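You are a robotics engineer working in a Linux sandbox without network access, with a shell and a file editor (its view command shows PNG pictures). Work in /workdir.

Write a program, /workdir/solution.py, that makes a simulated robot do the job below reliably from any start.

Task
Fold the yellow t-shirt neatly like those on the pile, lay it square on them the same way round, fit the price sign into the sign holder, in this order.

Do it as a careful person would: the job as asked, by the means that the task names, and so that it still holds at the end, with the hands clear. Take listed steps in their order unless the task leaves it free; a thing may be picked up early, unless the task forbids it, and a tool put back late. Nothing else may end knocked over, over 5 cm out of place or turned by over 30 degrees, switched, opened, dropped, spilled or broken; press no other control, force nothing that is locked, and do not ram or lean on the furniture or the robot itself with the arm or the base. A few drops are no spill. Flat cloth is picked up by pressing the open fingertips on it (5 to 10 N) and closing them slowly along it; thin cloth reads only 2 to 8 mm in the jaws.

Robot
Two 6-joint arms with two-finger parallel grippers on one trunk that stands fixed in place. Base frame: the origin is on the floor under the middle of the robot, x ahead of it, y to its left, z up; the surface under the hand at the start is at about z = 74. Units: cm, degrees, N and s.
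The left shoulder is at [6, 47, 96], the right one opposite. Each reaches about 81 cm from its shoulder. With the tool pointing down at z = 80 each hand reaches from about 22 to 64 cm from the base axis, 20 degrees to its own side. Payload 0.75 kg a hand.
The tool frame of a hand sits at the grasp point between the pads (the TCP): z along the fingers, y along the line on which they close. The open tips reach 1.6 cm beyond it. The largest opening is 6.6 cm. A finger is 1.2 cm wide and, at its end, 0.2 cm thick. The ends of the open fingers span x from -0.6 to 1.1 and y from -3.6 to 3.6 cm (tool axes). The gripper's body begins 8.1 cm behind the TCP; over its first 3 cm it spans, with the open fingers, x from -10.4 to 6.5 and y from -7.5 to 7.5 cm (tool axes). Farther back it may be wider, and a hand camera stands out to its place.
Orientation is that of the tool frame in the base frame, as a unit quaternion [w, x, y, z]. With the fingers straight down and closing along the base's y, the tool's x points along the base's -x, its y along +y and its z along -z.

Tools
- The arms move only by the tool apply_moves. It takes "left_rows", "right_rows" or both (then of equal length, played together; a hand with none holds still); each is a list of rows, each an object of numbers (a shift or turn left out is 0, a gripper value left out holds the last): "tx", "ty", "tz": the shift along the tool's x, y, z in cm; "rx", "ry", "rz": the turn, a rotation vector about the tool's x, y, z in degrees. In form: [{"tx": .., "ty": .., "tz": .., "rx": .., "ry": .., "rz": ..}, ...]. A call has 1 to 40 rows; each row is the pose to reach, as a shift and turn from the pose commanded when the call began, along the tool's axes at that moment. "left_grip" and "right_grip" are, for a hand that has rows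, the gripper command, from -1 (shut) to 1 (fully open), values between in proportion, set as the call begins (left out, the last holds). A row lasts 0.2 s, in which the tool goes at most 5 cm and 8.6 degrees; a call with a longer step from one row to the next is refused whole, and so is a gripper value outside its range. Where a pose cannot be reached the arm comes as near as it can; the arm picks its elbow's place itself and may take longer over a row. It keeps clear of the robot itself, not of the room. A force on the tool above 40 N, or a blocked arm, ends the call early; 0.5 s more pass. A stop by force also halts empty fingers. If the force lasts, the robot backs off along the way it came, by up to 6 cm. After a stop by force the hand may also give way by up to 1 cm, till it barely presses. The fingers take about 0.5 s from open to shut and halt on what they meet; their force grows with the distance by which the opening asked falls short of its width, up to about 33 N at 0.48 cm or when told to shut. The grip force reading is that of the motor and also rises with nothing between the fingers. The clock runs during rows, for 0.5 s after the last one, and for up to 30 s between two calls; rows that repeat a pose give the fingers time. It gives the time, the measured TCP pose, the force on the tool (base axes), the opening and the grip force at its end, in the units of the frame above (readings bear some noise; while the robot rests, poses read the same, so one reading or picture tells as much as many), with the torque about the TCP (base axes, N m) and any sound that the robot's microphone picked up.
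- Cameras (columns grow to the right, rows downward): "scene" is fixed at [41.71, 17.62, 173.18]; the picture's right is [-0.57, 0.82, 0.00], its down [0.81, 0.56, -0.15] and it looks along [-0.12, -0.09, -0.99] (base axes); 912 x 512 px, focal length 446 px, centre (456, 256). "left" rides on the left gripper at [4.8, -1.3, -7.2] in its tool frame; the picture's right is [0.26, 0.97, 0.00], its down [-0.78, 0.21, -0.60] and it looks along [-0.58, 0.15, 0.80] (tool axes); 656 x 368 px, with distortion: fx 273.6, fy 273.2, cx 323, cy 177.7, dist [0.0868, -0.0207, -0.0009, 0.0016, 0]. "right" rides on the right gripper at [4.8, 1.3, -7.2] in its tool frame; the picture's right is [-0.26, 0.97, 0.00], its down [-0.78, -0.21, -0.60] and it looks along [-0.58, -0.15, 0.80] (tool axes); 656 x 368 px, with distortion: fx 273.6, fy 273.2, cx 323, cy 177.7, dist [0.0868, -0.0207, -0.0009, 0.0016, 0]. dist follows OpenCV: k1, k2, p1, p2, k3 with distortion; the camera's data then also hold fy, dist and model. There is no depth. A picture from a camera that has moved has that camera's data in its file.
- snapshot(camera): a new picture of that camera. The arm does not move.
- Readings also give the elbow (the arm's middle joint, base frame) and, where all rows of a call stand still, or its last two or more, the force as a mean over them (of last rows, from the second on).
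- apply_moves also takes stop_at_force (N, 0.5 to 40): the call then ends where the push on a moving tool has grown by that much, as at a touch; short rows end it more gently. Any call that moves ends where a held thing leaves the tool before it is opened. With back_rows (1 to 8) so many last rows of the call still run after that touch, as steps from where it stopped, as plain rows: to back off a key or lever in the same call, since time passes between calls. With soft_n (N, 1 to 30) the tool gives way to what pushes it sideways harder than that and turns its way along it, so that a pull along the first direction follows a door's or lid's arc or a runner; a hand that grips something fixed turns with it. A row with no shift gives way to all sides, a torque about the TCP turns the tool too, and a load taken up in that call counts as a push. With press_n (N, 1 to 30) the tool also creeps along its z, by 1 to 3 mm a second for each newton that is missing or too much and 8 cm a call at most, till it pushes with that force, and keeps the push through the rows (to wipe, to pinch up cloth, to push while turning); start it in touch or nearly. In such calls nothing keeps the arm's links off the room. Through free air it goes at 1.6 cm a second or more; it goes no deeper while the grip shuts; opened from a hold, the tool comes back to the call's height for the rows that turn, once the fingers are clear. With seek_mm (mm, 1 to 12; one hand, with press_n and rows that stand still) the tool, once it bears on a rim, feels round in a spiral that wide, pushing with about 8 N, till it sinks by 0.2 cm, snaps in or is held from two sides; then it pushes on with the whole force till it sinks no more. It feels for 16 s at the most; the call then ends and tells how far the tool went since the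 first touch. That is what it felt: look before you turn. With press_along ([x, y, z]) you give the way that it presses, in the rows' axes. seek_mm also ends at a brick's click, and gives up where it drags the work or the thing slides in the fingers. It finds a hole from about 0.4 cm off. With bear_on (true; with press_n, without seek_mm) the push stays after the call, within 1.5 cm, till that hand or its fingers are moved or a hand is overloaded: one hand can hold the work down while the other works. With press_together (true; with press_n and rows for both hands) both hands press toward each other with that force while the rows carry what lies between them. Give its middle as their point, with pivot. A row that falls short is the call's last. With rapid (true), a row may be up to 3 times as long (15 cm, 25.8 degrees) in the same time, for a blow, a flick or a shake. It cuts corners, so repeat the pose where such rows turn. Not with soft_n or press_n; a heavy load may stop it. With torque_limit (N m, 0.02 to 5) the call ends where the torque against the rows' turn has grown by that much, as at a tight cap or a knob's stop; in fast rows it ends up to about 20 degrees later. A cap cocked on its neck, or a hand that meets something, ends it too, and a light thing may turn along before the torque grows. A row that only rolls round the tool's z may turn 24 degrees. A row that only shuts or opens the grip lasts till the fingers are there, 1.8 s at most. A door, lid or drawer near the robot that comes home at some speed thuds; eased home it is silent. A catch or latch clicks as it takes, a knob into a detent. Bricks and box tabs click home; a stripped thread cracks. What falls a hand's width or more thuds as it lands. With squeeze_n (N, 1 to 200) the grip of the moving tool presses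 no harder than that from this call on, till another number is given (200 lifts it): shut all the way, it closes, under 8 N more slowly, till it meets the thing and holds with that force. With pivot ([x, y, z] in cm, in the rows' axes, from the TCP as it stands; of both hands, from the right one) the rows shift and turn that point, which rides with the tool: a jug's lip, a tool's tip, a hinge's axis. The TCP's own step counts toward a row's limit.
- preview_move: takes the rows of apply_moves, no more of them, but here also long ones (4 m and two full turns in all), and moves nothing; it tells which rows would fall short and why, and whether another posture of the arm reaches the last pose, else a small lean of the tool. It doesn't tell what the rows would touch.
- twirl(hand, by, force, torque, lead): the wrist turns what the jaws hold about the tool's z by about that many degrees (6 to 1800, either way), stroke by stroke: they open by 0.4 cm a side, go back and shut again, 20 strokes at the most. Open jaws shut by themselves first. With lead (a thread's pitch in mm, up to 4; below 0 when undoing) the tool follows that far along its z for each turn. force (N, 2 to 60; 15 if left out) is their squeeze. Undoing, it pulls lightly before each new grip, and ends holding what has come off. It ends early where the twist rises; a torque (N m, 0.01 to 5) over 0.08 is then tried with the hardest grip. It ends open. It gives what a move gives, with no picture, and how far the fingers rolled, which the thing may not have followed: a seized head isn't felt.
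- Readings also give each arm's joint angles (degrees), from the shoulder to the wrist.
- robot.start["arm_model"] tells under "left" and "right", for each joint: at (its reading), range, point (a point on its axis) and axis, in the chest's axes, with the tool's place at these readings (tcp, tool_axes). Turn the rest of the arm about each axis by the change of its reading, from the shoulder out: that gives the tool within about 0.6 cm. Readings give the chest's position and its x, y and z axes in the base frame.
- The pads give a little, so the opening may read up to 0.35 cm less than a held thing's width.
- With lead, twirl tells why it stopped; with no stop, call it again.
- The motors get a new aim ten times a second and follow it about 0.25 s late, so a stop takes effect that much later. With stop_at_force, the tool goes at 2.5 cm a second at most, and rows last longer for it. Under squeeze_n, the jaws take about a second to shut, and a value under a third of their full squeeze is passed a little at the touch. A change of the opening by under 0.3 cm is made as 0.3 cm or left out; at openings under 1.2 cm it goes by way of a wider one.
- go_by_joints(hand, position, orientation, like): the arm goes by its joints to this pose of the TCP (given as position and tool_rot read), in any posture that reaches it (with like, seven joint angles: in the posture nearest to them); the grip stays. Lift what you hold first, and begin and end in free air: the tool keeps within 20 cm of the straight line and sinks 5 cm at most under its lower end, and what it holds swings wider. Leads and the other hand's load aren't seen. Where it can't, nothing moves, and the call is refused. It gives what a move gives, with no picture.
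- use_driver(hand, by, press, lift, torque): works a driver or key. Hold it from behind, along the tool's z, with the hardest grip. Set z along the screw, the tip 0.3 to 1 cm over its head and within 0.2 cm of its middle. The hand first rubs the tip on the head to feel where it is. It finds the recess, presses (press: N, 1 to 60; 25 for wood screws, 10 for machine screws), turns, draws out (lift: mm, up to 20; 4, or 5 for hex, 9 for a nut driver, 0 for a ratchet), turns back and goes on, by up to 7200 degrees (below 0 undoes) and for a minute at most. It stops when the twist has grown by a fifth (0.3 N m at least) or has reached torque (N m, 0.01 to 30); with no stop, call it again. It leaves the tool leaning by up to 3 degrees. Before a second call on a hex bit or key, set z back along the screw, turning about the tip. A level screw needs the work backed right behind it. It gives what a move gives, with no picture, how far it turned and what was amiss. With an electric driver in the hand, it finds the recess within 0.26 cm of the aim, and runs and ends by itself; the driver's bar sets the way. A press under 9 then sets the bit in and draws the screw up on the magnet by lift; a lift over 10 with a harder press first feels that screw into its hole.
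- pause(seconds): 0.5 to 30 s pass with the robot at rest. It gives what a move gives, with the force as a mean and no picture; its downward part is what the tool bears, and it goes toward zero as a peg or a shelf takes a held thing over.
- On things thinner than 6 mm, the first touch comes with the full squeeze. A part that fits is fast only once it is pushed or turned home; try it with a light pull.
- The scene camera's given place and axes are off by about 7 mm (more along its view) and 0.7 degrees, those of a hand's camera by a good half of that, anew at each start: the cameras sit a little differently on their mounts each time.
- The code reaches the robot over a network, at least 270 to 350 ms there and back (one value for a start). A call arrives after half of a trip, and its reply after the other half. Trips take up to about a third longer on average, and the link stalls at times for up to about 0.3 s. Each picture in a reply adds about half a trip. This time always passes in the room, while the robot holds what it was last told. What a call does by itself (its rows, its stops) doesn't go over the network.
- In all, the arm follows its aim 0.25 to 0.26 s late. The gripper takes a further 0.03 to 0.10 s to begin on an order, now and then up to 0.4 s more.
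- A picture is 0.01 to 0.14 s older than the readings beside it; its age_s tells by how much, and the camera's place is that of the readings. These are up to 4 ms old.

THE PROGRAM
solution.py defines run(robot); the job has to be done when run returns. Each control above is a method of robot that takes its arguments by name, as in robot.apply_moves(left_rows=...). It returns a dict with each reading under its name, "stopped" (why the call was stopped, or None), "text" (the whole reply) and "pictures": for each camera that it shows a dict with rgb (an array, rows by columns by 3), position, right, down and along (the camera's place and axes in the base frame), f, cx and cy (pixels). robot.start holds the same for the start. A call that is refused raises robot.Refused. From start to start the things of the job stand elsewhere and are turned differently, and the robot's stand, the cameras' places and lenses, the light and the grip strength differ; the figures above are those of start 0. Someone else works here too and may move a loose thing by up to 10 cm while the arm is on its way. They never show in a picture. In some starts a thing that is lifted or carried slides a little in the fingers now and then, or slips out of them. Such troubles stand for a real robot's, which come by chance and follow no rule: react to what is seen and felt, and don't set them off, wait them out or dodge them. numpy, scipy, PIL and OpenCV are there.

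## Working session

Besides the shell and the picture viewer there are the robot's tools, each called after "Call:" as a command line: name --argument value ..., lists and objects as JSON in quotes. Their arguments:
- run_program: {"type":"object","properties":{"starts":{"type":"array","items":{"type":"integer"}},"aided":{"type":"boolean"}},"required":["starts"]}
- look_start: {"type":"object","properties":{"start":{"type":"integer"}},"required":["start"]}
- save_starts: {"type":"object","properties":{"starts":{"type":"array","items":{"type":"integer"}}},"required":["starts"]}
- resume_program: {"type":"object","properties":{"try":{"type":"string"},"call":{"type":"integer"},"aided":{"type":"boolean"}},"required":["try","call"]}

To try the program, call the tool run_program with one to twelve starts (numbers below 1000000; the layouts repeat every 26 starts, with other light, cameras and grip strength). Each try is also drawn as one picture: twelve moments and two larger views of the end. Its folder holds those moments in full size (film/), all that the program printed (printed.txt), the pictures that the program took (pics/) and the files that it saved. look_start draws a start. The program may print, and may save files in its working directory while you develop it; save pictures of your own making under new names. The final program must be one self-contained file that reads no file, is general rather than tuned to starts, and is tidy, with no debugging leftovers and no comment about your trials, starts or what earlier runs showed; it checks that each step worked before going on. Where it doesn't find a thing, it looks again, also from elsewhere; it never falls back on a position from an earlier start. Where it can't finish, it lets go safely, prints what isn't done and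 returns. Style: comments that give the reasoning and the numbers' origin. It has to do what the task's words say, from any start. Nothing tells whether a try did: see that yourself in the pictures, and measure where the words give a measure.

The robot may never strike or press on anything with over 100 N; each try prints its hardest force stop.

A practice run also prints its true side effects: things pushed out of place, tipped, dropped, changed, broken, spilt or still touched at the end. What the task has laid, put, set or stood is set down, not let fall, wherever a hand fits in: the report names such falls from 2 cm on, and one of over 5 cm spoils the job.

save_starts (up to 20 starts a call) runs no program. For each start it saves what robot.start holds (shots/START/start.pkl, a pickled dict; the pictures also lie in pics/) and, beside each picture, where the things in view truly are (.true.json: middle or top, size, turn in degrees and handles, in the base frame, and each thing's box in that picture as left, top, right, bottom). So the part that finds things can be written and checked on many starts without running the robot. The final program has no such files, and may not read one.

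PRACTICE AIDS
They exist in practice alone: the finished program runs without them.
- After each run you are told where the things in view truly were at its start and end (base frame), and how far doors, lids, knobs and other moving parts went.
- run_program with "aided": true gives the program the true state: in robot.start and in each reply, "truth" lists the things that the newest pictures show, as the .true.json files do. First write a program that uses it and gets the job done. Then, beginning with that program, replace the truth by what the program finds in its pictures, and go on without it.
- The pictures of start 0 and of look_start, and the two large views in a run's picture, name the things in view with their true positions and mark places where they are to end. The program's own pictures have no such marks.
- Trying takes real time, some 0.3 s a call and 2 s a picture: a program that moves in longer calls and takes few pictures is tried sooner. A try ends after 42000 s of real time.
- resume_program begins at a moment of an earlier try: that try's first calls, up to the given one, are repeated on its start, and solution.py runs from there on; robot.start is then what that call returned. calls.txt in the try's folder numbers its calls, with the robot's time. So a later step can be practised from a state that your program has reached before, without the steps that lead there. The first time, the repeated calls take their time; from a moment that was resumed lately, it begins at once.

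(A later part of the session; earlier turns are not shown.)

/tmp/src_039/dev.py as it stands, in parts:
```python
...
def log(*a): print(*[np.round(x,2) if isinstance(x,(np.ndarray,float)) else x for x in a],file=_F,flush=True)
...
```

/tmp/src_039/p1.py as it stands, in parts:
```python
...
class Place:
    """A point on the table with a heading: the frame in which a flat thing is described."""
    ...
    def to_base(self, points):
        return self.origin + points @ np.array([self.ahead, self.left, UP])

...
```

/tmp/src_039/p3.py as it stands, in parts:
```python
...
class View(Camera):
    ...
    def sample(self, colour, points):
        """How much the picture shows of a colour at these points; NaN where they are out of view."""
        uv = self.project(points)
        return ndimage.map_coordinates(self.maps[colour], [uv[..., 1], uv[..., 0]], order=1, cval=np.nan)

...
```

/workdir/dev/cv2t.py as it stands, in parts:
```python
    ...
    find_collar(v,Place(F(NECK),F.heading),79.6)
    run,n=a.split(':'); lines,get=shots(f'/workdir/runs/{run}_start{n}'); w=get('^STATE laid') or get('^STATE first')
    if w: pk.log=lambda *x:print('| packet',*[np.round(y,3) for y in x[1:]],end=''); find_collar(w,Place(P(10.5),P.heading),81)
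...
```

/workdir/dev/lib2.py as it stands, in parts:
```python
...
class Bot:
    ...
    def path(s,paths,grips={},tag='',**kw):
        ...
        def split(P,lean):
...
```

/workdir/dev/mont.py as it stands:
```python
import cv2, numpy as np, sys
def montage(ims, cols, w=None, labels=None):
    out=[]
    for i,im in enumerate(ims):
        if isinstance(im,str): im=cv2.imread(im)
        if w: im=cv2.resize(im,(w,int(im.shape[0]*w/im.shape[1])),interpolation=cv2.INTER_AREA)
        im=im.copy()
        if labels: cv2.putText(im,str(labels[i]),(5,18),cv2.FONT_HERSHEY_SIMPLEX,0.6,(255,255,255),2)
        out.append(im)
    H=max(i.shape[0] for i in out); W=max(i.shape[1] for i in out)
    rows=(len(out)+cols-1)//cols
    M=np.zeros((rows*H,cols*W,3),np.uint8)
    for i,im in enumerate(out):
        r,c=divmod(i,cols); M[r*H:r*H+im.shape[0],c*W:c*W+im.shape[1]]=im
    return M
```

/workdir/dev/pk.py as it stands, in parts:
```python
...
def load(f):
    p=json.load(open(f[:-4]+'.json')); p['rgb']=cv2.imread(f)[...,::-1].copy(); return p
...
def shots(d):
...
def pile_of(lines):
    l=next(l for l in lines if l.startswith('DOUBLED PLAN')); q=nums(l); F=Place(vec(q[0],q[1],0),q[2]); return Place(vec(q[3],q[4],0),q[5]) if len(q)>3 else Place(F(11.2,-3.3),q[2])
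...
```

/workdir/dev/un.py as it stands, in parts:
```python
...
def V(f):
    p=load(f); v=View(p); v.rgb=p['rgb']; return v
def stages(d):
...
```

View /workdir/view/a.jpg

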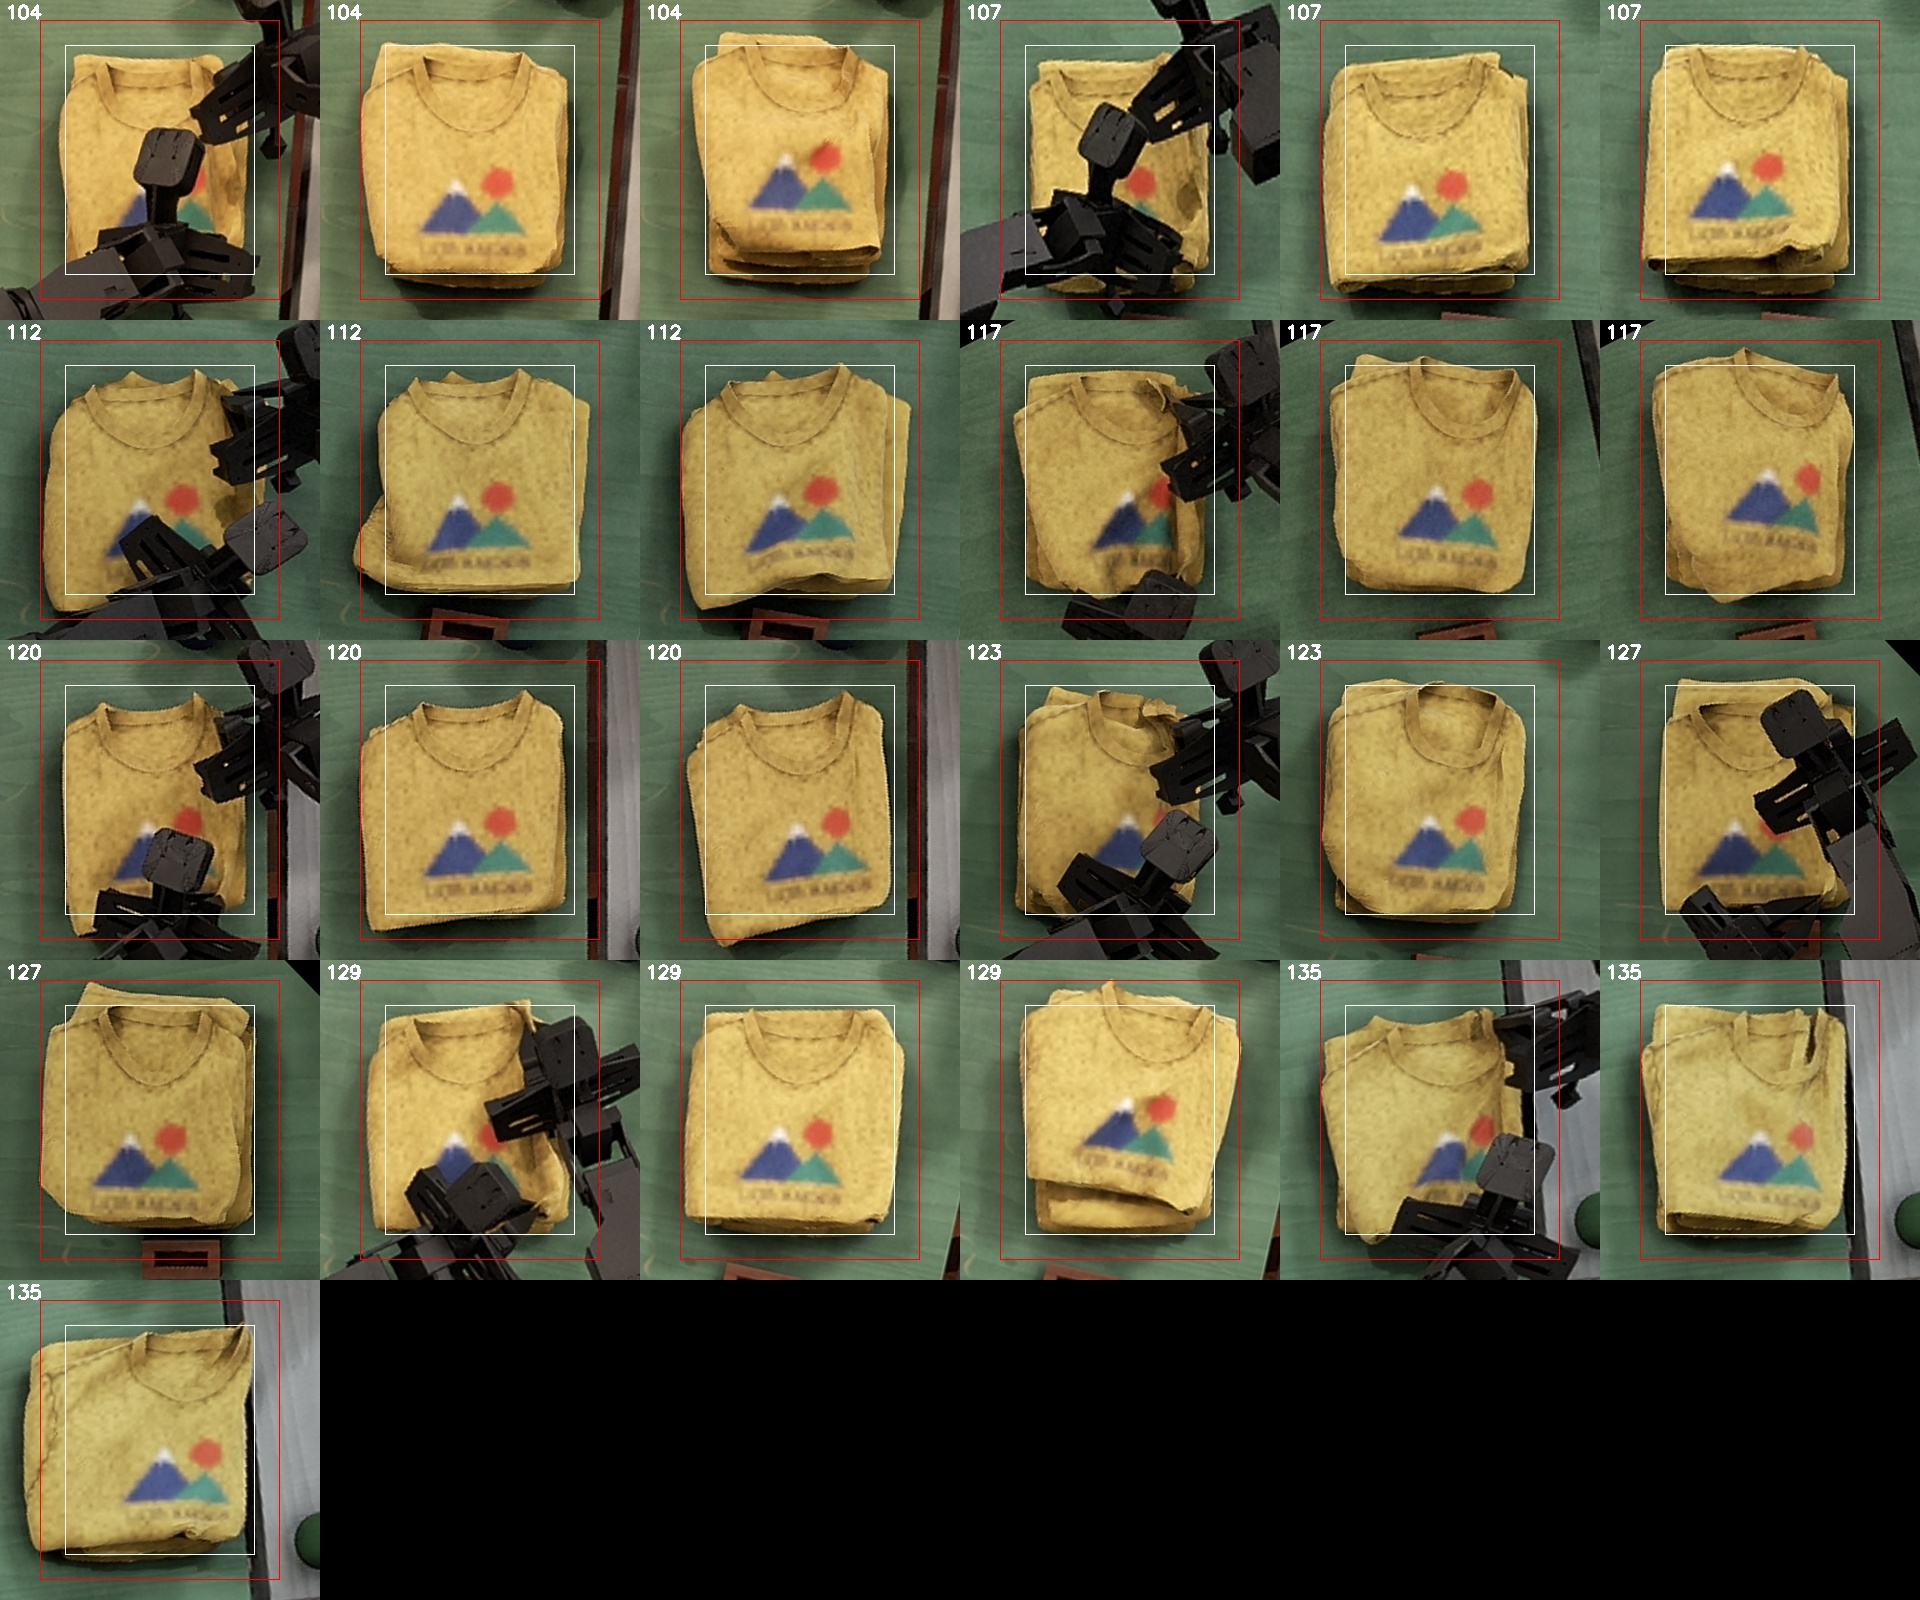

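```bash
cd /workdir; cat dev/e23.py; ls dev/*.py | tr '\n' ' '; ls runs | sed 's/_.*//' | sort -u | tr '\n' ' '; for d in runs/032_start*; do echo $d; grep -E "^(VAR|LAID|HELD|STATE|   REL)" $d/log.txt | grep -v "^STATE" | cut -c1-150; done | head -80
```

```text
VARIANTS=[(0,-5.5,(10.8,16.5)),(3,-5.5,(10.8,15.5)),(1.5,-9,(10.8,16)),(1.5,-5.5,(10.8,16))]
def main(robot):
    j=Job(robot); j.arms.park(); j.calibrate(); j.survey(); room=j.room
    cost,stroke=room.plan(j.home)
    if room.with_things(sign=room.sign_aside()).plan(j.home)[0]<cost-4:
        j.move_sign(room.sign_aside()); cost,stroke=room.plan(j.home)
    if stroke: j.place_heap(stroke.pile)
    j.bring_pile()
    try:
        hem=j.spread(); fold=j.double(hem); j.lay(fold)
        v=state(j,'laid',room.pile); log('STACK',room.pile,find_pile(v,room.pile,STACK_LOOK))
        j.return_pile(); state(j,'home',room.pile)
    except Trouble as e:
        log('TROUBLE',e); print(e); j.arms.set_jaws(dict.fromkeys(HANDS,4)); j.arms.park()
    j.fit_sign(); state(j,'end')
dev/cf.py dev/chain.py dev/clr.py dev/clr2.py dev/clr3.py dev/clr4.py dev/clr5.py dev/clr6.py dev/colors.py dev/cover.py dev/cv.py dev/cv2t.py dev/d129.py dev/dbl.py dev/dh.py dev/dq.py dev/dq2.py dev/dv.py dev/e1.py dev/e10.py dev/e11.py dev/e12.py dev/e13.py dev/e14.py dev/e15.py dev/e16.py dev/e17.py dev/e18.py dev/e19.py dev/e2.py dev/e20.py dev/e21.py dev/e22.py dev/e23.py dev/e24.py dev/e25.py dev/e26.py dev/e27.py dev/e28.py dev/e29.py dev/e3.py dev/e4.py dev/e5.py dev/e6.py dev/e7.py dev/e8.py dev/e9.py dev/ed.py dev/ex.py dev/far.py dev/fitclear.py dev/fl.py dev/fp.py dev/fq.py dev/geo.py dev/gs.py dev/hang.py dev/heaps.py dev/hf.py dev/hp.py dev/hv.py dev/lay.py dev/lib0.py dev/lib1.py dev/lib2.py dev/lint.py dev/lk.py dev/mock.py dev/mont.py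 dev/pin.py dev/pk.py dev/plan.py dev/plantest.py dev/pm.py dev/pt2.py dev/pt3.py dev/pt4.py dev/pt5.py dev/reach.py dev/rows.py dev/shift.py dev/shift2.py dev/shift3.py dev/show.py dev/side.py dev/sp.py dev/tag.py dev/tops.py dev/un.py dev/v1.py dev/v10.py dev/v11.py dev/v12.py dev/v13.py dev/v14.py dev/v15.py dev/v16.py dev/v17.py dev/v18.py dev/v19.py dev/v2.py dev/v20.py dev/v3.py dev/v4.py dev/v5.py dev/v6.py dev/v7.py dev/v8.py dev/v9.py 002 004 005 006 007 008 009 010 011 012 013 014 015 016 017 018 020 021 022 023 024 025 026 027 028 029 030 031 032 033 034 035 036 037 038 039 runs/032_start0
HELD AT [ 4.77 -9.49 79.07] [19.54 -9.03 79.33]
VARIANT 0 -5.5 (10.8, 16.5)
   REL [11.6, 0.1, 7.9, -3.7, 1.6, 2.2, 4.0, -1.6, 11.6, 0.1] [-7.5, -9.2, 12.2, -7.0, 12.6, 8.0, -8.4, 5.4] 82.9
VARIANT 3 -5.5 (10.8, 15.5)
   REL [7.3, -0.3, 7.8, -3.6, 0.1, 2.3, -1.6, -1.6, 11.0, 0.5] [-7.8, -9.4, 12.0, -6.8, 11.2, 7.9, -10.1, 9.1] 82.5
VARIANT 1.5 -9 (10.8, 16)
   REL [8.5, -2.4, 8.2, -3.4, 1.3, 2.6, -0.1, -4.7, 11.4, -0.0] [-7.6, -9.0, 12.1, -7.0, 12.7, 6.9, -8.9, 7.7] 82.5
VARIANT 1.5 -5.5 (10.8, 16)
   REL [7.8, -2.2, 8.2, -3.6, 1.1, 2.4, 0.7, -3.3, 11.4, -0.0] [-7.6, -9.1, 11.3, -7.7, 12.0, 7.0, -8.8, 8.1] 82.6
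   REL [7.8, -2.2, 8.2, -3.4, 1.1, 2.5, 0.7, -3.3, 11.5, 0.2] [-7.7, -9.9, 12.6, -7.0, 11.9, 7.0, -8.8, 8.2] 82.5
runs/032_start13
runs/032_start17
HELD AT [ 2.5  -9.22 78.65] [19.59 -8.71 78.76]
VARIANT 0 -5.5 (10.8, 16.5)
   REL [11.6, 5.0, 10.0, -6.8, 1.5, 1.6, 6.0, 3.5, 12.1, -2.0] [-8.9, -8.2, 12.2, -7.5, 12.9, 9.0, -8.0, 7.4] 83.1
VARIANT 3 -5.5 (10.8, 15.5)
   REL [10.1, 7.0, 10.1, -6.7, -0.1, -0.2, 2.8, 5.5, 11.8, -1.4] [-8.7, -9.7, 12.3, -7.2, 11.7, 10.6, -8.5, 10.2] 83.6
VARIANT 1.5 -9 (10.8, 16)
   REL [11.7, 6.4, 10.0, -6.9, 0.4, 1.0, 6.2, -0.5, 12.0, -1.7] [-8.3, -9.2, 12.2, -7.5, 12.2, 9.7, -9.2, 6.5] 83.0
VARIANT 1.5 -5.5 (10.8, 16)
   REL [11.0, 8.6, 10.0, -6.9, 0.2, 0.6, 5.3, 2.5, 11.9, -1.6] [-8.9, -9.1, 12.2, -7.4, 12.3, 10.5, -9.0, 8.7] 83.2
   REL [11.1, 8.6, 10.1, -7.3, 0.2, 0.5, 5.3, 2.6, 12.2, -1.0] [-9.0, -9.0, 11.1, -9.5, 12.7, 10.1, -9.2, 9.0] 82.8
   REL [6.5, 10.4, 10.2, -4.4, -1.5, 0.5, 3.0, 4.2, 10.6, 2.7] [-7.6, -11.0, 11.7, -6.2, 7.9, 13.4, -12.8, 6.2] 82.9
runs/032_start18
HELD AT [ 2.46 -9.29 78.78] [19.61 -8.67 78.97]
VARIANT 0 -5.5 (10.8, 16.5)
   REL [-6.4, -11.0, -12.8, 0.7, 1.4, 3.6, 8.9, -1.1, 13.4, -2.8] [-9.5, -12.1, 12.8, -6.4, 9.8, 8.9, -13.8, 3.7] 83.9
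VARIANT 3 -5.5 (10.8, 15.5)
   REL [-9.9, -8.8, -12.0, 2.9, 1.0, 4.0, 5.2, -1.5, 12.3, -1.9] [-9.3, -12.1, 12.6, -5.8, 9.6, 8.8, -14.5, 5.9] 83.5
VARIANT 1.5 -9 (10.8, 16)
runs/032_start2
HELD AT [ 2.66 -8.98 79.42] [19.52 -8.64 79.21]
VARIANT 0 -5.5 (10.8, 16.5)
   REL [11.9, 0.2, 8.7, -7.7, 2.6, 1.8, 3.7, -0.6, 11.2, -0.1] [-7.9, -8.5, 11.5, -7.2, 13.1, 8.1, -9.5, 6.9] 82.0
VARIANT 3 -5.5 (10.8, 15.5)
   REL [9.8, 1.1, 8.6, -7.8, 1.5, 1.4, -0.3, -0.7, 10.9, -0.2] [-8.4, -8.9, 11.5, -7.3, 11.9, 8.4, -9.5, 9.9] 81.9
VARIANT 1.5 -9 (10.8, 16)
   REL [12.0, -0.7, 8.7, -7.7, 1.0, 1.1, 1.3, -4.6, 11.4, -0.2] [-8.3, -8.4, 11.5, -7.3, 12.6, 7.9, -7.8, 8.1] 82.2
VARIANT 1.5 -5.5 (10.8, 16)
   REL [12.6, 0.1, 8.6, -7.7, 1.7, 1.3, 3.2, -2.8, 12.0, -0.7] [-8.2, -8.5, 11.5, -7.3, 12.7, 7.5, -6.9, 8.0] 82.6
   REL [12.6, 0.1, 8.5, -7.8, 1.8, 1.4, 3.2, -2.8, 12.1, -0.5] [-8.4, -8.7, 11.9, -8.4, 12.8, 7.6, -6.8, 8.4] 82.5
   REL [12.9, 0.1, 9.1, -7.9, 2.0, 1.1, 3.5, -3.1, 12.4, -0.6] [-7.8, -9.4, 12.4, -8.5, 12.9, 7.6, -6.9, 7.8] 82.4
runs/032_start20
runs/032_start22
HELD AT [ 4.82 -9.3  78.89] [19.74 -8.84 78.72]
VARIANT 0 -5.5 (10.8, 16.5)
   REL [-5.8, -10.5, -3.0, -1.5, 0.9, 2.2, 5.0, -2.5, 11.2, 0.5] [-9.1, -10.0, 12.9, -4.6, 12.3, 6.0, -13.5, 1.7] 84.3
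VARIANT 3 -5.5 (10.8, 15.5)
   REL [-7.7, -6.3, -5.0, 3.3, 0.2, 1.6, -0.2, -4.0, 10.2, 1.0] [-8.4, -9.1, 10.6, -6.5, 7.6, 9.9, -14.5, 6.1] 85.0
VARIANT 1.5 -9 (10.8, 16)
   REL [-11.0, -9.5, -6.3, -1.2, 0.4, 2.1, 2.8, -8.9, 10.9, 0.7] [-11.9, -9.6, 12.8, -4.2, 10.2, 7.9, -13.6, 4.5] 84.8
VARIANT 1.5 -5.5 (10.8, 16)
   REL [-12.6, -8.3, -8.4, 0.9, 0.9, 2.0, 2.8, -3.8, 11.1, 0.6] [-12.6, -8.3, 12.9, -4.3, 9.5, 9.6, -13.7, 7.6] 84.0
   REL [-12.7, -8.2, -8.4, 1.0, 1.0, 2.0, 2.8, -3.8, 11.3, 1.0] [-12.7, -8.2, 10.5, -7.6, 9.4, 9.8, -13.4, 7.5] 84.1
   REL [-15.3, -7.8, -10.4, 1.0, -0.9, 1.5, 0.5, -4.5, 9.2, -0.1] [-15.3, -7.8, 7.9, -8.7, 7.9, 8.8, -14.9, 7.8] 84.1
runs/032_start23
HELD AT [ 3.73 -9.48 78.47] [19.85 -8.78 79.13]
VARIANT 0 -5.5 (10.8, 16.5)
   REL [11.8, 5.4, 10.5, -8.0, 4.9, 1.5, 0.0, -0.3, 11.3, 0.6] [-7.3, -9.3, 10.3, -10.2, 12.3, 9.1, -8.9, 9.0] 82.0
VARIANT 3 -5.5 (10.8, 15.5)
   REL [10.2, 4.1, 10.1, -9.0, 4.9, 1.2, -4.1, 0.2, 10.9, 1.1] [-7.3, -9.7, 11.1, -9.5, 11.8, 8.7, -10.1, 10.0] 82.6
VARIANT 1.5 -9 (10.8, 16)
   REL [11.7, 2.7, 10.9, -6.1, 5.3, 2.5, -0.6, -4.7, 11.2, 1.0] [-7.5, -8.6, 10.4, -9.8, 12.5, 8.4, -9.1, 7.4] 82.1
VARIANT 1.5 -5.5 (10.8, 16)
   REL [10.3, 3.9, 10.9, -8.1, 4.9, 1.6, -2.9, -2.7, 10.5, 1.2] [-7.5, -9.5, 10.6, -9.8, 11.5, 8.9, -10.6, 7.7] 82.8
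   REL [10.3, 4.0, 10.8, -7.6, 4.9, 1.6, -2.9, -2.7, 10.7, 1.4] [-7.5, -9.9, 10.6, -10.2, 11.4, 9.2, -10.7, 7.8] 82.3
runs/032_start25
HELD AT [ 2.18 -8.83 78.6 ] [19.35 -8.94 78.65]
VARIANT 0 -5.5 (10.8, 16.5)
   REL [11.4, 4.6, 11.2, -7.4, 3.5, 2.4, 1.4, 0.5, 10.3, -0.1] [-9.7, -7.4, 11.4, -8.8, 11.4, 9.4, -9.7, 8.6] 82.6
VARIANT 3 -5.5 (10.8, 15.5)
   REL [8.0, 1.9, 10.8, -7.5, 2.7, 2.6, -4.1, 2.6, 9.5, 0.0] [-10.1, -7.4, 11.2, -8.9, 11.1, 8.2, -11.3, 11.3] 82.0
VARIANT 1.5 -9 (10.8, 16)
   REL [11.0, 4.9, 11.2, -7.4, 3.5, 2.8, 3.7, -2.8, 10.0, -0.1] [-9.6, -7.4, 11.4, -9.1, 10.7, 10.2, -10.5, 5.4] 82.9
VARIANT 1.5 -5.5 (10.8, 16)
   REL [9.8, 2.3, 10.8, -7.2, 3.2, 2.9, -0.5, -0.6, 9.7, 0.1] [-9.8, -7.6, 11.0, -9.0, 11.2, 8.9, -11.0, 9.0] 82.1
   REL [9.9, 2.4, 10.9, -7.6, 3.2, 2.9, -0.5, -0.6, 9.9, 0.5] [-10.1, -7.7, 11.2, -9.9, 11.1, 9.0, -11.2, 9.1] 81.9
   REL [9.9, 2.9, 11.4, -6.9, 3.3, 3.2, -0.3, -0.5, 10.0, 1.0] [-9.6, -7.9, 11.7, -9.3, 10.9, 9.6, -11.3, 8.7] 81.9
runs/032_start5
```

```bash
cd /workdir; for s in 117 120 112; do echo == $s; grep -E "^PEEK" runs/038_start$s/log.txt | tail -12; done; python3 - <<'E'
import pickle
S=pickle.load(open('runs/038_start117/snaps.pkl','rb'))
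print(S[-3]['truth'].get('yellow t-shirt'))
E
```

```text
== 117
PEEK [ 10.   -3.9 112.5] 9.2,-7.0,90.0 11.8,-4.3,107.2 1.4,-8.3,99.8 -0.4,-1.2,84.0 10.8,-0.0,107.5
PEEK [  8.6  -5.7 110. ] 7.8,-8.6,87.2 10.2,-7.3,105.1 1.0,-8.9,97.2 -0.8,-1.7,80.8 9.9,-2.2,104.6
PEEK [  8.8  -2.5 105.7] 10.8,-6.0,82.8 9.4,-3.1,100.2 3.8,-5.5,92.0 3.6,-1.4,78.3 11.0,1.2,100.5
PEEK [  8.7   2.  100.4] 8.0,-1.5,78.3 9.1,2.2,94.8 0.7,-0.3,87.5 1.0,-0.5,78.3 10.1,5.9,95.3
PEEK [ 8.9  6.8 96.7] 8.6,-1.4,78.5 9.7,7.6,91.3 1.1,4.3,83.1 1.0,-0.4,78.3 10.1,10.9,91.9
PEEK [ 8.9 10.8 91.9] 8.5,-1.1,78.3 10.1,11.8,86.6 1.1,6.8,79.2 1.0,-0.4,78.3 9.9,15.1,87.3
PEEK [ 8.8 10.8 91.3] 8.5,-1.0,78.3 10.1,12.0,86.3 1.0,6.8,79.2 1.0,-0.4,78.3 9.9,15.1,87.0
PEEK [ 8.1  8.  87.4] 8.7,1.7,78.3 8.5,8.9,81.7 -0.7,7.6,79.6 1.1,-0.1,78.3 9.2,12.2,82.8
PEEK [ 8.7  3.3 86.6] 8.7,1.7,78.3 9.5,2.2,81.3 -0.4,7.0,79.4 1.0,0.0,78.3 10.3,7.8,81.9
PEEK [ 7.8 -3.1 82.3] 8.6,1.3,78.3 9.3,-3.9,79.4 0.6,4.8,79.8 1.1,-0.1,78.2 10.0,1.3,79.0
PEEK [ 7.6 -5.4 80.5] 8.7,1.1,78.3 9.1,-5.4,79.2 1.1,3.9,79.6 1.1,-0.1,78.3 10.0,-0.5,79.0
PEEK [ 7.6 -5.4 80.6] 8.7,1.1,78.3 9.1,-5.4,79.2 1.1,3.8,79.7 1.1,-0.1,78.3 10.0,-0.5,79.0
== 120
PEEK [ 10.5  -4.2 113.3] 7.0,-3.3,89.0 12.4,-4.8,108.1 3.3,-10.4,98.8 -0.6,-1.9,84.3 11.3,-1.5,107.8
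PEEK [  9.4  -5.4 110.3] 7.0,-3.8,85.4 11.1,-6.5,105.3 3.1,-11.6,95.8 -0.4,-1.2,80.3 10.5,-2.7,104.3
PEEK [  9.4  -2.6 104.4] 5.9,-2.8,79.9 10.7,-3.6,99.5 2.7,-8.6,90.2 0.5,-0.5,78.3 10.3,-0.2,98.4
PEEK [  9.4   2.2 101.2] 5.3,0.2,78.3 10.8,1.7,96.2 2.3,-3.2,86.8 0.1,-0.2,78.2 10.4,4.8,95.6
PEEK [ 9.4  6.7 96.5] 5.1,0.2,78.3 10.8,6.6,91.2 1.9,2.1,81.8 0.0,-0.1,78.3 10.4,9.3,90.9
PEEK [ 9.3 10.7 91.6] 4.9,0.3,78.3 11.2,11.0,86.3 2.4,4.4,79.3 -0.1,-0.1,78.3 10.6,13.4,86.5
PEEK [ 9.4 10.9 91.6] 4.9,0.3,78.3 11.2,11.1,86.2 2.3,4.4,79.4 -0.1,-0.1,78.3 10.6,13.6,86.5
PEEK [ 9.1  7.9 88.1] 4.9,1.0,78.3 10.1,7.8,82.6 1.4,4.8,79.4 0.0,-0.0,78.3 9.4,12.8,83.7
PEEK [ 9.1  3.5 85.9] 4.9,1.0,78.3 10.2,3.0,81.5 1.4,4.8,79.2 0.0,-0.1,78.3 9.7,8.4,81.2
PEEK [ 8.6 -3.1 82.4] 5.2,0.5,78.3 9.4,-2.9,78.3 1.5,4.0,79.1 -0.1,-0.0,78.2 9.4,3.2,80.2
PEEK [ 8.2 -5.5 80.5] 5.2,0.3,78.3 9.6,-4.3,78.4 1.6,3.9,79.1 -0.1,-0.0,78.2 9.4,0.9,79.2
PEEK [ 8.2 -5.6 80.6] 5.2,0.3,78.3 9.6,-4.3,78.5 1.6,3.9,79.1 -0.1,-0.0,78.2 9.4,0.8,79.2
== 112
PEEK [ 10.2  -4.7 112.8] 6.4,-4.0,89.4 10.0,-5.3,107.8 -0.0,-11.5,102.8 -3.1,-3.5,83.5 10.5,-2.2,105.9
PEEK [  9.7  -5.1 108.2] 6.8,-3.7,84.2 10.2,-6.1,104.1 0.7,-9.9,96.6 -2.6,-1.9,78.3 10.3,-2.8,100.9
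PEEK [  9.2  -2.6 104.5] 4.9,-1.8,80.8 9.5,-3.5,100.2 -0.3,-6.8,93.0 -3.3,-1.5,78.3 9.6,-0.3,97.3
PEEK [  8.7   1.8 102.9] 6.8,2.6,78.8 9.4,0.8,99.0 1.0,-2.0,90.2 -3.2,-1.5,78.3 9.8,4.1,95.5
PEEK [ 9.1  6.5 96.5] 6.5,2.4,78.3 9.6,5.7,92.3 -0.1,3.3,84.5 -3.3,-1.4,78.5 9.7,9.7,89.5
PEEK [ 9.3 10.7 91.3] 6.1,2.9,78.3 9.8,9.8,87.0 -0.1,7.4,79.5 -3.4,-1.2,78.6 10.0,13.8,84.3
PEEK [ 9.4 10.8 91.4] 6.1,2.9,78.3 9.9,9.9,87.0 -0.1,7.4,79.5 -3.4,-1.2,78.6 9.9,13.8,84.4
PEEK [ 8.9  8.  87.8] 5.9,3.7,78.3 8.4,6.9,82.7 -2.2,7.5,79.3 -3.3,-1.0,78.7 8.4,12.2,81.4
PEEK [ 9.1  3.9 87.2] 5.9,3.7,78.3 9.3,3.6,83.1 -1.5,7.3,78.9 -3.2,-0.9,78.6 9.6,8.1,80.6
PEEK [ 8.3 -2.8 82.5] 5.9,3.4,78.3 9.0,-3.1,79.2 -0.5,5.0,79.6 -3.2,-1.0,78.2 9.3,3.9,79.1
PEEK [ 8.2 -5.3 80.8] 6.0,3.1,78.3 9.0,-4.0,78.3 -0.1,4.1,79.4 -3.2,-1.0,78.2 9.4,1.9,78.8
PEEK [ 8.1 -5.4 80.8] 6.0,3.1,78.3 8.9,-4.0,78.3 -0.1,4.0,79.4 -3.2,-1.0,78.2 9.4,1.8,78.8
[{'name': 'yellow t-shirt', 'centre': [56.7, -3.7, 80.0], 'corners': [[65.0, -14.2, 80.2], [68.3, 3.4, 77.3], [45.6, 2.1, 79.8], [46.4, -10.3, 79.7]], 'top_z': 83.7, 'own_corners': [[60.7, -10.4, 78.3], [65.0, -6.5, 78.5], [58.8, -1.8, 79.5], [61.2, -5.1, 78.9]], 'lies_open': 0.27, 'neck': [67.3, -9.8, 78.6]}]
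```

```bash
cd /workdir; cat dev/un.py; cat dev/pm.py | head -40; python3 - <<'E'
import json,glob
f=sorted(glob.glob('shots/26/pics/*scene*.true.json'))[0]
for t in json.load(open(f)):
    if 't-shirt' in t['name']: print(t)
E
```

```text
"""un.py run "starts" what(flat,doubled,packet,end) [scale] [cols]: pictures of an unaided run in the pile's frame."""
import sys,glob,re,json,pickle,os,numpy as np,cv2; sys.path.insert(0,'/workdir/dev')
from mont import montage
from pk import *
def V(f):
    p=load(f); v=View(p); v.rgb=p['rgb']; return v
def stages(d):
    if os.path.exists(d+'/un.pkl'): return pickle.load(open(d+'/un.pkl','rb'))
    fs=sorted(glob.glob(d+'/pics/*_scene.png')); num=[int(f.split('/')[-1][:3]) for f in fs]
    rights=[int(f.split('/')[-1][:3]) for f in glob.glob(d+'/pics/*_right.png')]
    gaps=[i for i in range(1,len(fs)) if num[i]-num[i-1]>=20 and not any(num[i-1]<r<num[i] for r in rights)]
    out={'end':fs[-1]}
    if gaps:
        g=gaps[0]; P=None
        for k in (g-2,g-3,g-1):
            P=find_pile(V(fs[k]))
            if P: break
        out.update(pile=(P.origin,P.heading),bare=fs[k],flat=fs[g])
        if len(gaps)>1: out['doubled']=fs[gaps[1]]
        if len(gaps)>2: out['packet']=fs[gaps[-1]]
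    pickle.dump(out,open(d+'/un.pkl','wb')); return out
if __name__=='__main__':
    run=sys.argv[1]; s=float(sys.argv[4]) if len(sys.argv)>4 else 11; L=[]
    for n in sys.argv[2].split():
        S=stages(f'/workdir/runs/{run}_start{n}')
        for w in sys.argv[3].split(','):
            if w not in S or 'pile' not in S: continue
            P=Place(*S['pile']); v=V(S[w])
            if w=='flat': im=rect(v,Place(P(3,22),P.heading),74.5,s/2,(36,36))
            else: im=rect(v,P,77.5 if w=='bare' else 79.8,s,(16,23 if w=='doubled' else 16))
            L.append((im,n))
    cv2.imwrite('/workdir/view/a.jpg',montage([a for a,_ in L],int(sys.argv[5]) if len(sys.argv)>5 else 6,None,[b for _,b in L]))
import sys,glob,re; sys.path.insert(0,'/workdir/dev')
from pk import *
for run in sys.argv[1:]:
  for d in sorted(glob.glob(f'/workdir/runs/{run}_start*')):
    lines,get=shots(d); v=get('^STATE laid')
    if not v: continue
    x=nums(next(l for l in lines if l.startswith('DOUBLED PLAN'))); F=Place(vec(x[0],x[1],0),x[2]); P=Place(F(10.9,-(3.2 if run>='034' else 4.8)),F.heading)
    pr=fit(v,PACKET_LOOK,around(P,4,12),(2,1,.5))
    z=PILE_TOP+1
    blob=blob_near(v,'cloth',z,P.origin,10); own=P.to_own(blob)[:,:2]
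    lo,hi=np.percentile(own,[.2,99.8],axis=0)
    print(run,d[-2:],'print',P.to_own(pr.origin)[:2].round(1),round(pr.heading-P.heading),[round(float(o.match(v,pr,1)[1]),2) for o in PACKET_LOOK],'near %.1f far %.1f right %.1f left %.1f'%(-lo[0]-11.45,hi[0]-11.45,-lo[1]-9.45,hi[1]-9.45),'seen %.2f'%v.sees(P.to_base(Likeness.POINTS)).mean())Traceback (most recent call last):
  File "<stdin>", line 4, in <module>
TypeError: string indices must be integers, not 'str'
```

```bash
cd /workdir; cat > dev/sz.py <<'E'
"""sz.py RUNS: outline sizes of the packet (and of the bare pile) from pictures"""
import sys; sys.path.insert(0,'/workdir/dev')
from un import *
def outline(v,P,z):
    g=np.stack(np.meshgrid(np.arange(-17,17,.1),np.arange(-16,16,.1),z,indexing='ij'),-1)[:,:,0]
    m=ndimage.binary_opening(ndimage.binary_fill_holes(v.sample('cloth',P.to_base(g))>.5),iterations=3)
    lab,_=ndimage.label(m); k=np.bincount(lab[100:240,100:220].ravel())[1:].argmax()+1
    return g[lab==k][:,:2]
def line(o):
    lo,hi=o.min(0),o.max(0); R=cv2.minAreaRect(o.astype(np.float32)); a=(R[2]+45)%90-45; d=sorted(R[1])
    cut=lambda x:o[np.abs(o[:,0]-x)<.3][:,1]
    return 'near %5.1f far %4.1f right %5.1f left %4.1f | L %.1f W %.1f | rect %.1f x %.1f turn %3.0f fill %.2f |'%(lo[0],hi[0],lo[1],hi[1],*(hi-lo),d[1],d[0],a,len(o)*.01/d[0]/d[1])+' '.join('%5.1f..%4.1f'%(cut(x).min(),cut(x).max()) for x in(-7.5,0,6.5) if len(cut(x)))
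if __name__=='__main__':
  for run in sys.argv[1:]:
    for d in sorted(glob.glob(f'/workdir/runs/{run}_start*'),key=lambda d:int(d.split('start')[1])):
        n=d.split('start')[1].rjust(3)
        if os.path.exists(d+'/log.txt'):
            lines,get=shots(d)
            try: P=pile_of(lines)
            except StopIteration: continue
            v=get('^STATE first') or get('^STATE laid')
        else:
            S=stages(d)
            if 'packet' not in S: continue
            P=Place(*S['pile']); v=V(S['packet'])
            if os.environ.get('BARE'): print(run,n,'bare',line(outline(V(S['bare']),P,77)))
        if v: print(run,n,line(outline(v,P,79.5)))
E
BARE=1 python3 dev/sz.py 037 | grep bare | head -8;  python3 dev/sz.py 036 037 039; python3 - <<'E'
import json,glob
f=sorted(glob.glob('shots/26/pics/*scene*.true.json'))[0]
print(str(json.load(open(f)))[:1800])
E
```

```text
037 104 bare near -12.3 far 11.4 right  -9.5 left  9.3 | L 23.7 W 18.8 | rect 23.6 x 18.7 turn  -1 fill 0.93 | -9.1.. 9.3  -9.4.. 9.2  -9.5.. 9.1
037 105 bare near -11.4 far 11.2 right  -9.5 left  9.4 | L 22.6 W 18.9 | rect 22.6 x 18.9 turn   0 fill 0.93 | -9.2.. 9.4  -9.4.. 9.4  -9.4.. 9.3
037 106 bare near -11.7 far 11.1 right  -9.5 left  9.3 | L 22.8 W 18.8 | rect 22.8 x 18.8 turn   0 fill 0.91 | -8.7.. 8.8  -8.9.. 9.1  -9.4.. 9.3
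037 107 bare near -12.5 far 11.5 right  -9.4 left  9.3 | L 24.0 W 18.7 | rect 23.9 x 18.7 turn  -1 fill 0.92 | -8.9.. 9.3  -9.2.. 9.2  -9.4.. 9.1
037 112 bare near -12.2 far 11.4 right -10.0 left  9.7 | L 23.6 W 19.7 | rect 23.6 x 19.7 turn   0 fill 0.92 | -9.7.. 9.5  -9.9.. 9.6  -9.7.. 9.7
037 117 bare near -11.5 far 11.2 right  -9.5 left  9.5 | L 22.7 W 19.0 | rect 22.7 x 19.0 turn  -1 fill 0.93 | -9.1.. 9.5  -9.4.. 9.4  -9.5.. 9.3
037 120 bare near -11.9 far 11.1 right  -9.6 left  9.6 | L 23.0 W 19.2 | rect 23.0 x 19.1 turn  -1 fill 0.93 | -9.0.. 9.6  -9.4.. 9.5  -9.6.. 9.3
037 121 bare near -11.9 far 11.1 right  -9.5 left  9.5 | L 23.0 W 19.0 | rect 22.9 x 18.9 turn  -1 fill 0.93 | -9.0.. 9.5  -9.4.. 9.4  -9.5.. 9.2
036  54 near -13.7 far 11.5 right  -9.5 left 10.0 | L 25.2 W 19.5 | rect 24.7 x 19.9 turn   2 fill 0.87 | -9.3.. 9.9  -9.5.. 9.5  -9.0.. 9.4
036  60 near -13.3 far 10.5 right -10.0 left 10.5 | L 23.8 W 20.5 | rect 23.8 x 20.5 turn   0 fill 0.90 | -9.6..10.2  -9.9..10.1  -9.3.. 8.8
036  70 near -11.3 far 13.9 right  -9.9 left 10.1 | L 25.2 W 20.0 | rect 25.1 x 20.0 turn   1 fill 0.89 | -9.4.. 9.9  -9.8..10.0  -9.5..10.1
036  79 near -10.9 far 11.4 right -10.2 left  9.0 | L 22.3 W 19.2 | rect 22.3 x 19.2 turn   0 fill 0.80 | -9.7.. 9.0  -9.2.. 9.0  -3.9.. 8.9
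036  80 near -11.4 far 11.1 right -10.4 left  9.6 | L 22.5 W 20.0 | rect 22.5 x 20.0 turn   0 fill 0.91 | -8.8.. 9.6  -9.9.. 9.6 -10.0.. 9.6
036  81 near -12.7 far 10.6 right -10.1 left  9.5 | L 23.3 W 19.6 | rect 23.1 x 19.7 turn   1 fill 0.91 | -8.8.. 9.4 -10.0.. 9.4  -9.7.. 9.4
036  86 near -12.0 far 10.9 right -10.9 left  9.6 | L 22.9 W 20.5 | rect 22.9 x 20.5 turn   0 fill 0.93 |-10.4.. 9.5 -10.7.. 9.6 -10.9.. 9.5
036  91 near -11.6 far 11.0 right -10.2 left  9.5 | L 22.6 W 19.7 | rect 22.6 x 19.7 turn   0 fill 0.93 | -9.4.. 9.4 -10.1.. 9.4  -9.7.. 9.4
036  94 near -12.8 far 12.0 right  -9.7 left  9.8 | L 24.8 W 19.5 | rect 24.8 x 19.5 turn   0 fill 0.88 | -9.0.. 9.6  -9.7.. 9.8  -9.7.. 9.7
037 104 near -13.0 far 11.7 right  -9.8 left  9.4 | L 24.7 W 19.2 | rect 24.5 x 19.2 turn  -1 fill 0.87 | -9.2.. 9.3  -9.3.. 9.3  -9.4.. 9.1
037 105 near -11.6 far 11.1 right  -9.9 left 10.0 | L 22.7 W 19.9 | rect 22.5 x 19.9 turn   1 fill 0.94 | -9.5.. 9.8  -9.7.. 9.9  -9.8.. 9.9
037 106 near -13.6 far 10.9 right  -9.8 left  9.9 | L 24.5 W 19.7 | rect 23.9 x 19.8 turn   6 fill 0.85 | -9.3.. 8.3  -9.3.. 9.2  -9.7.. 9.8
037 107 near -14.0 far 10.4 right  -9.9 left 10.0 | L 24.4 W 19.9 | rect 23.9 x 19.9 turn   2 fill 0.92 | -9.7.. 9.8  -9.5..10.0  -8.9.. 9.6
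037 112 near -12.3 far 11.1 right -10.6 left 11.9 | L 23.4 W 22.5 | rect 23.4 x 22.5 turn   0 fill 0.86 |-10.6..11.7 -10.0..10.4 -10.1..10.5
037 117 near -12.0 far 10.9 right  -9.1 left  9.7 | L 22.9 W 18.8 | rect 23.0 x 18.7 turn  -1 fill 0.91 | -8.4.. 9.6  -8.6.. 9.6  -9.0.. 9.6
037 120 near -14.0 far 10.6 right  -8.9 left 10.9 | L 24.6 W 19.8 | rect 24.2 x 19.9 turn   4 fill 0.87 | -8.3..10.0  -8.8..10.5  -8.7..10.1
037 121 near -11.8 far 11.2 right  -9.1 left  9.6 | L 23.0 W 18.7 | rect 23.0 x 18.7 turn   0 fill 0.92 | -8.5.. 9.5  -9.0.. 9.6  -9.0.. 9.5
037 122 near -14.1 far 10.8 right  -9.8 left 10.6 | L 24.9 W 20.4 | rect 24.3 x 20.2 turn   5 fill 0.86 | -9.8..10.1  -8.5..10.3  -8.5..10.6
037 123 near -14.0 far 10.2 right  -9.8 left 11.1 | L 24.2 W 20.9 | rect 23.8 x 20.7 turn   4 fill 0.85 | -8.6..10.0  -9.2..10.7  -8.5..10.8
037 127 near -12.2 far 12.5 right -10.2 left 10.4 | L 24.7 W 20.6 | rect 24.7 x 20.6 turn   0 fill 0.88 | -9.1.. 8.5  -9.8.. 9.7 -10.2..10.4
039 107 near -13.5 far 10.4 right  -9.7 left  9.3 | L 23.9 W 19.0 | rect 23.9 x 18.9 turn   1 fill 0.92 | -9.5.. 9.0  -9.6.. 9.2  -9.4.. 9.1
039 112 near -12.1 far 11.3 right -12.0 left 10.2 | L 23.4 W 22.2 | rect 23.4 x 22.1 turn  -0 fill 0.89 |-10.8..10.1 -11.2..10.1 -12.0..10.1
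039 117 near -11.3 far 10.9 right -11.2 left  9.8 | L 22.2 W 21.0 | rect 22.2 x 21.0 turn   0 fill 0.92 |-10.2.. 9.8 -10.4.. 9.7 -11.2.. 9.8
039 120 near -12.4 far 12.1 right  -9.3 left 11.4 | L 24.5 W 20.7 | rect 24.5 x 20.7 turn   0 fill 0.87 | -8.3.. 9.7  -8.4..10.8  -9.1..11.3
039 121 near -12.1 far 10.9 right -10.8 left 10.9 | L 23.0 W 21.7 | rect 23.0 x 21.7 turn  -1 fill 0.90 |-10.1..10.6 -10.8..10.7 -10.2..10.2
039 122 near -11.8 far 11.4 right -11.5 left 10.3 | L 23.2 W 21.8 | rect 23.2 x 21.8 turn  -1 fill 0.92 |-10.7..10.1 -11.3..10.1 -11.3..10.2
039 123 near -13.3 far 11.2 right -10.0 left 11.8 | L 24.5 W 21.8 | rect 24.5 x 21.6 turn  -2 fill 0.87 | -9.3..11.2  -9.9..11.5  -9.0..10.9
039 125 near -14.0 far 11.1 right  -9.1 left 11.2 | L 25.1 W 20.3 | rect 24.9 x 20.4 turn   1 fill 0.86 | -8.7..10.8  -8.8..11.0  -9.1.. 9.6
039 127 near -11.8 far 11.5 right -11.3 left 10.4 | L 23.3 W 21.7 | rect 22.7 x 21.6 turn   3 fill 0.93 |-10.9..10.0 -11.3..10.2 -10.1..10.2
039 135 near -12.0 far 13.2 right  -9.1 left 12.9 | L 25.2 W 22.0 | rect 25.0 x 21.8 turn   5 fill 0.87 | -8.8..10.4  -9.0..12.6  -8.5..12.7
{'time_s': 0.0, 'things': [{'name': 'yellow t-shirt', 'centre': [47.8, 38.2, 77.2], 'corners': [[54.5, 27.4, 74.6], [53.1, 44.3, 79.8], [39.2, 46.8, 74.4], [39.1, 34.4, 75.3]], 'top_z': 84.4, 'own_corners': [[39.8, 35.8, 74.2], [46.5, 38.4, 74.2], [53.7, 28.5, 74.1], [41.3, 44.9, 74.1]], 'lies_open': 0.19, 'neck': [55.8, 36.6, 74.5], 'box': [329, 119, 445, 209]}, {'name': 'price sign', 'centre': [32.0, -7.2, 76.5], 'size': [5.0, 1.2, 5.0], 'yaw': -63.0, 'tilt': 0, 'foot_top_z': [74.0, 79.0], 'box': [530, 328, 559, 340]}, {'name': 'sign holder', 'top': [33.5, 1.0, 74.6], 'size': [5.3, 1.5], 'yaw': -90.0}, {'name': 'folded yellow t-shirt', 'centre': [50.3, 3.6, 77.1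], 'size': [18.9, 22.9, 2.1], 'yaw': -86.0, 'tilt': 0, 'foot_top_z': [76.1, 78.2], 'box': [480, 174, 596, 285]}, {'name': 'folded yellow t-shirt', 'centre': [50.3, 4.1, 75.0], 'size': [18.9, 22.9, 2.1], 'yaw': -89.0, 'tilt': 0, 'foot_top_z': [73.8, 76.2], 'box': [474, 182, 535, 294]}, {'name': 'lacquer tin', 'centre': [41.0, -26.0, 77.1], 'size': [6.2, 6.2, 6.2], 'yaw': 0.0, 'tilt': 0, 'foot_top_z': [74.0, 80.2], 'box': [633, 321, 675, 359]}, {'name': 'lacquer tin', 'centre': [42.0, -36.0, 77.1], 'size': [6.2, 6.2, 6.2], 'yaw': 0.0, 'tilt': 0, 'foot_top_z': [74.0, 80.2], 'box': [683, 342, 726, 380]}]}
```

```bash
cd /workdir; grep -n "CREASE\b.*=\|PINCH.*=\|^DOUBLED\|^HALF" /tmp/src_037/p1.py /tmp/src_038/p1.py; sed -n '/def has_hem/,/def fold_shirt/p' /tmp/src_037/p5.py | tail -52; python3 dev/un.py 037 "104 105 106 107 112 117 120 121 122 123 127" packet 11 6
```

```text
/tmp/src_037/p1.py:31:HALF = 22.2                     # from the hem to the pinches that leave the hem level with the shoulders
/tmp/src_037/p1.py:36:CREASE = 7.8                    # from the middle to the long folds, which bulge by 1.7 cm more
/tmp/src_037/p1.py:37:NEAR_PINCH, FAR_PINCH = 2.0, 19.7   # from the cross fold to the left and the right hand's pinch
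/tmp/src_037/p1.py:39:DOUBLED = (-11.2, CREASE - 4.5)  # its fold's middle on the pile: both pinches have the pile under them
/tmp/src_038/p1.py:31:HALF = 22.2                     # from the hem to the pinches that leave the hem level with the shoulders
/tmp/src_038/p1.py:36:CREASE = 7.8                    # from the middle to the long folds, which bulge by 1.7 cm more
/tmp/src_038/p1.py:37:NEAR_PINCH, FAR_PINCH = 2.0, 19.7   # from the cross fold to the left and the right hand's pinch
/tmp/src_038/p1.py:39:DOUBLED = (-11.2, CREASE - 4.5)  # its fold's middle on the pile: both pinches have the pile under them
        self.carry({"right": [leaned("right", point + UP * z - fold.ahead * back, turn) for z, back in ((5, 0.5), (10, 2))]}, step=2.5)
        bared = np.sum(self.scene().sample("table", corner) > 0.5) / 16
        log('HEM', len(corner) / 16, bared, arms.opening("right"), arms.pose("right")[0] - point)  #DEV
        # Where the corner is out of view, the thickness tells: the shoulder alone reads 0.33 at most.
        if bared > 3 if len(corner) > 400 else arms.opening("right") > 0.35:
            return True
        self.carry({"right": [(point + UP * z - fold.ahead * back, turn) for z, back in ((4, 0.5), (0.6, 0))]}, step=2)
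        return False

    def lay(self, fold):
        """Hang the doubled shirt from its right crease and lay it on the pile in a Z."""
        arms, pile = self.arms, self.room.pile
        for _ in range(4):
            fold = self.search(lambda view: find_doubled(view, fold), fold(11))
            if fold is None:
                raise Trouble("the shirt does not lie neatly doubled")
            # The left hand's fingers would slide off the pile's end.
            near = max(NEAR_PINCH, -9.7 - pile.to_own(fold.origin)[0])
            spots = {"right": fold(FAR_PINCH, -CREASE), "left": fold(near, -CREASE)}
            if self.hover(spots):
                break
        # The jaws close across the crease, which forms it. Fingers that both rest on the top sheets
        # leave the hem behind; so the right hand is turned and rolled till one bears on the hem.
        far = Grip(spots["right"], fold.heading + 30, 6.6, -fold.ahead, 35, 5)
        headings = self.pinch({"right": far, "left": Grip(spots["left"], fold.heading - 15, 4, fold.ahead, 45)})
        spots = {hand: arms.tip(hand) for hand in HANDS}
        log('HELD AT', *[fold.to_own(self.arms.tip(hand)) for hand in HANDS])  #DEV
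        for ahead, left in ((0.5, -0.7), (-0.9, -1.2), (1.2, -1)):
            if self.has_hem(fold):
                break
            arms.set_jaws({"right": far.jaws})
            headings.update(self.pinch({"right": far._replace(spot=fold(FAR_PINCH + ahead, left - CREASE))}))
            spots["right"] = arms.tip("right")

        def pose(hand, point):
            # A hand that twisted would pleat the cloth.
            return carrying(hand, point, 35 if hand == "right" else 50, headings[hand] - bearing(hand, point))

        def stages(*path):
            # The fold's end hangs lower than the collar's. The left hand makes up for that, which
            # swings the lower edge toward it; so both hands keep ahead while they are high.
            return [{hand: pile(pile.to_own(spots[hand])[0] + 0.6 * higher, left, PILE_TOP + z + higher * (hand == "left"))
                     for hand in HANDS} for left, z in path for higher in [np.clip((z - 2) / 4, 0, 2.2)]]

        self.carry({hand: [pose(hand, at(spots[hand], PILE_TOP + 13))] for hand in HANDS}, step=2.5, hold=1)
        self.carry({hand: [pose(hand, stage[hand]) for stage in stages((-1, 25), (-5.4, 40))] for hand in HANDS}, step=3.5, hold=2)
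        # The left sleeve and flap go down leftward, the front back over them, the right flap under it.
        self.lead(stages((-5.4, 36), (-5.4, 31.5), (-2.2, 27), (2.1, 22.7), (6.6, 18.2), (10.6, 13.2), (10.6, 13.2),
                         (7.9, 12), (3.9, 9.5), (-2.8, 4.8), (-5.3, 2.9), (-5.3, 2.9)), pose)
        self.leave_fold(-pile.left)

    def fold_shirt(self):
```

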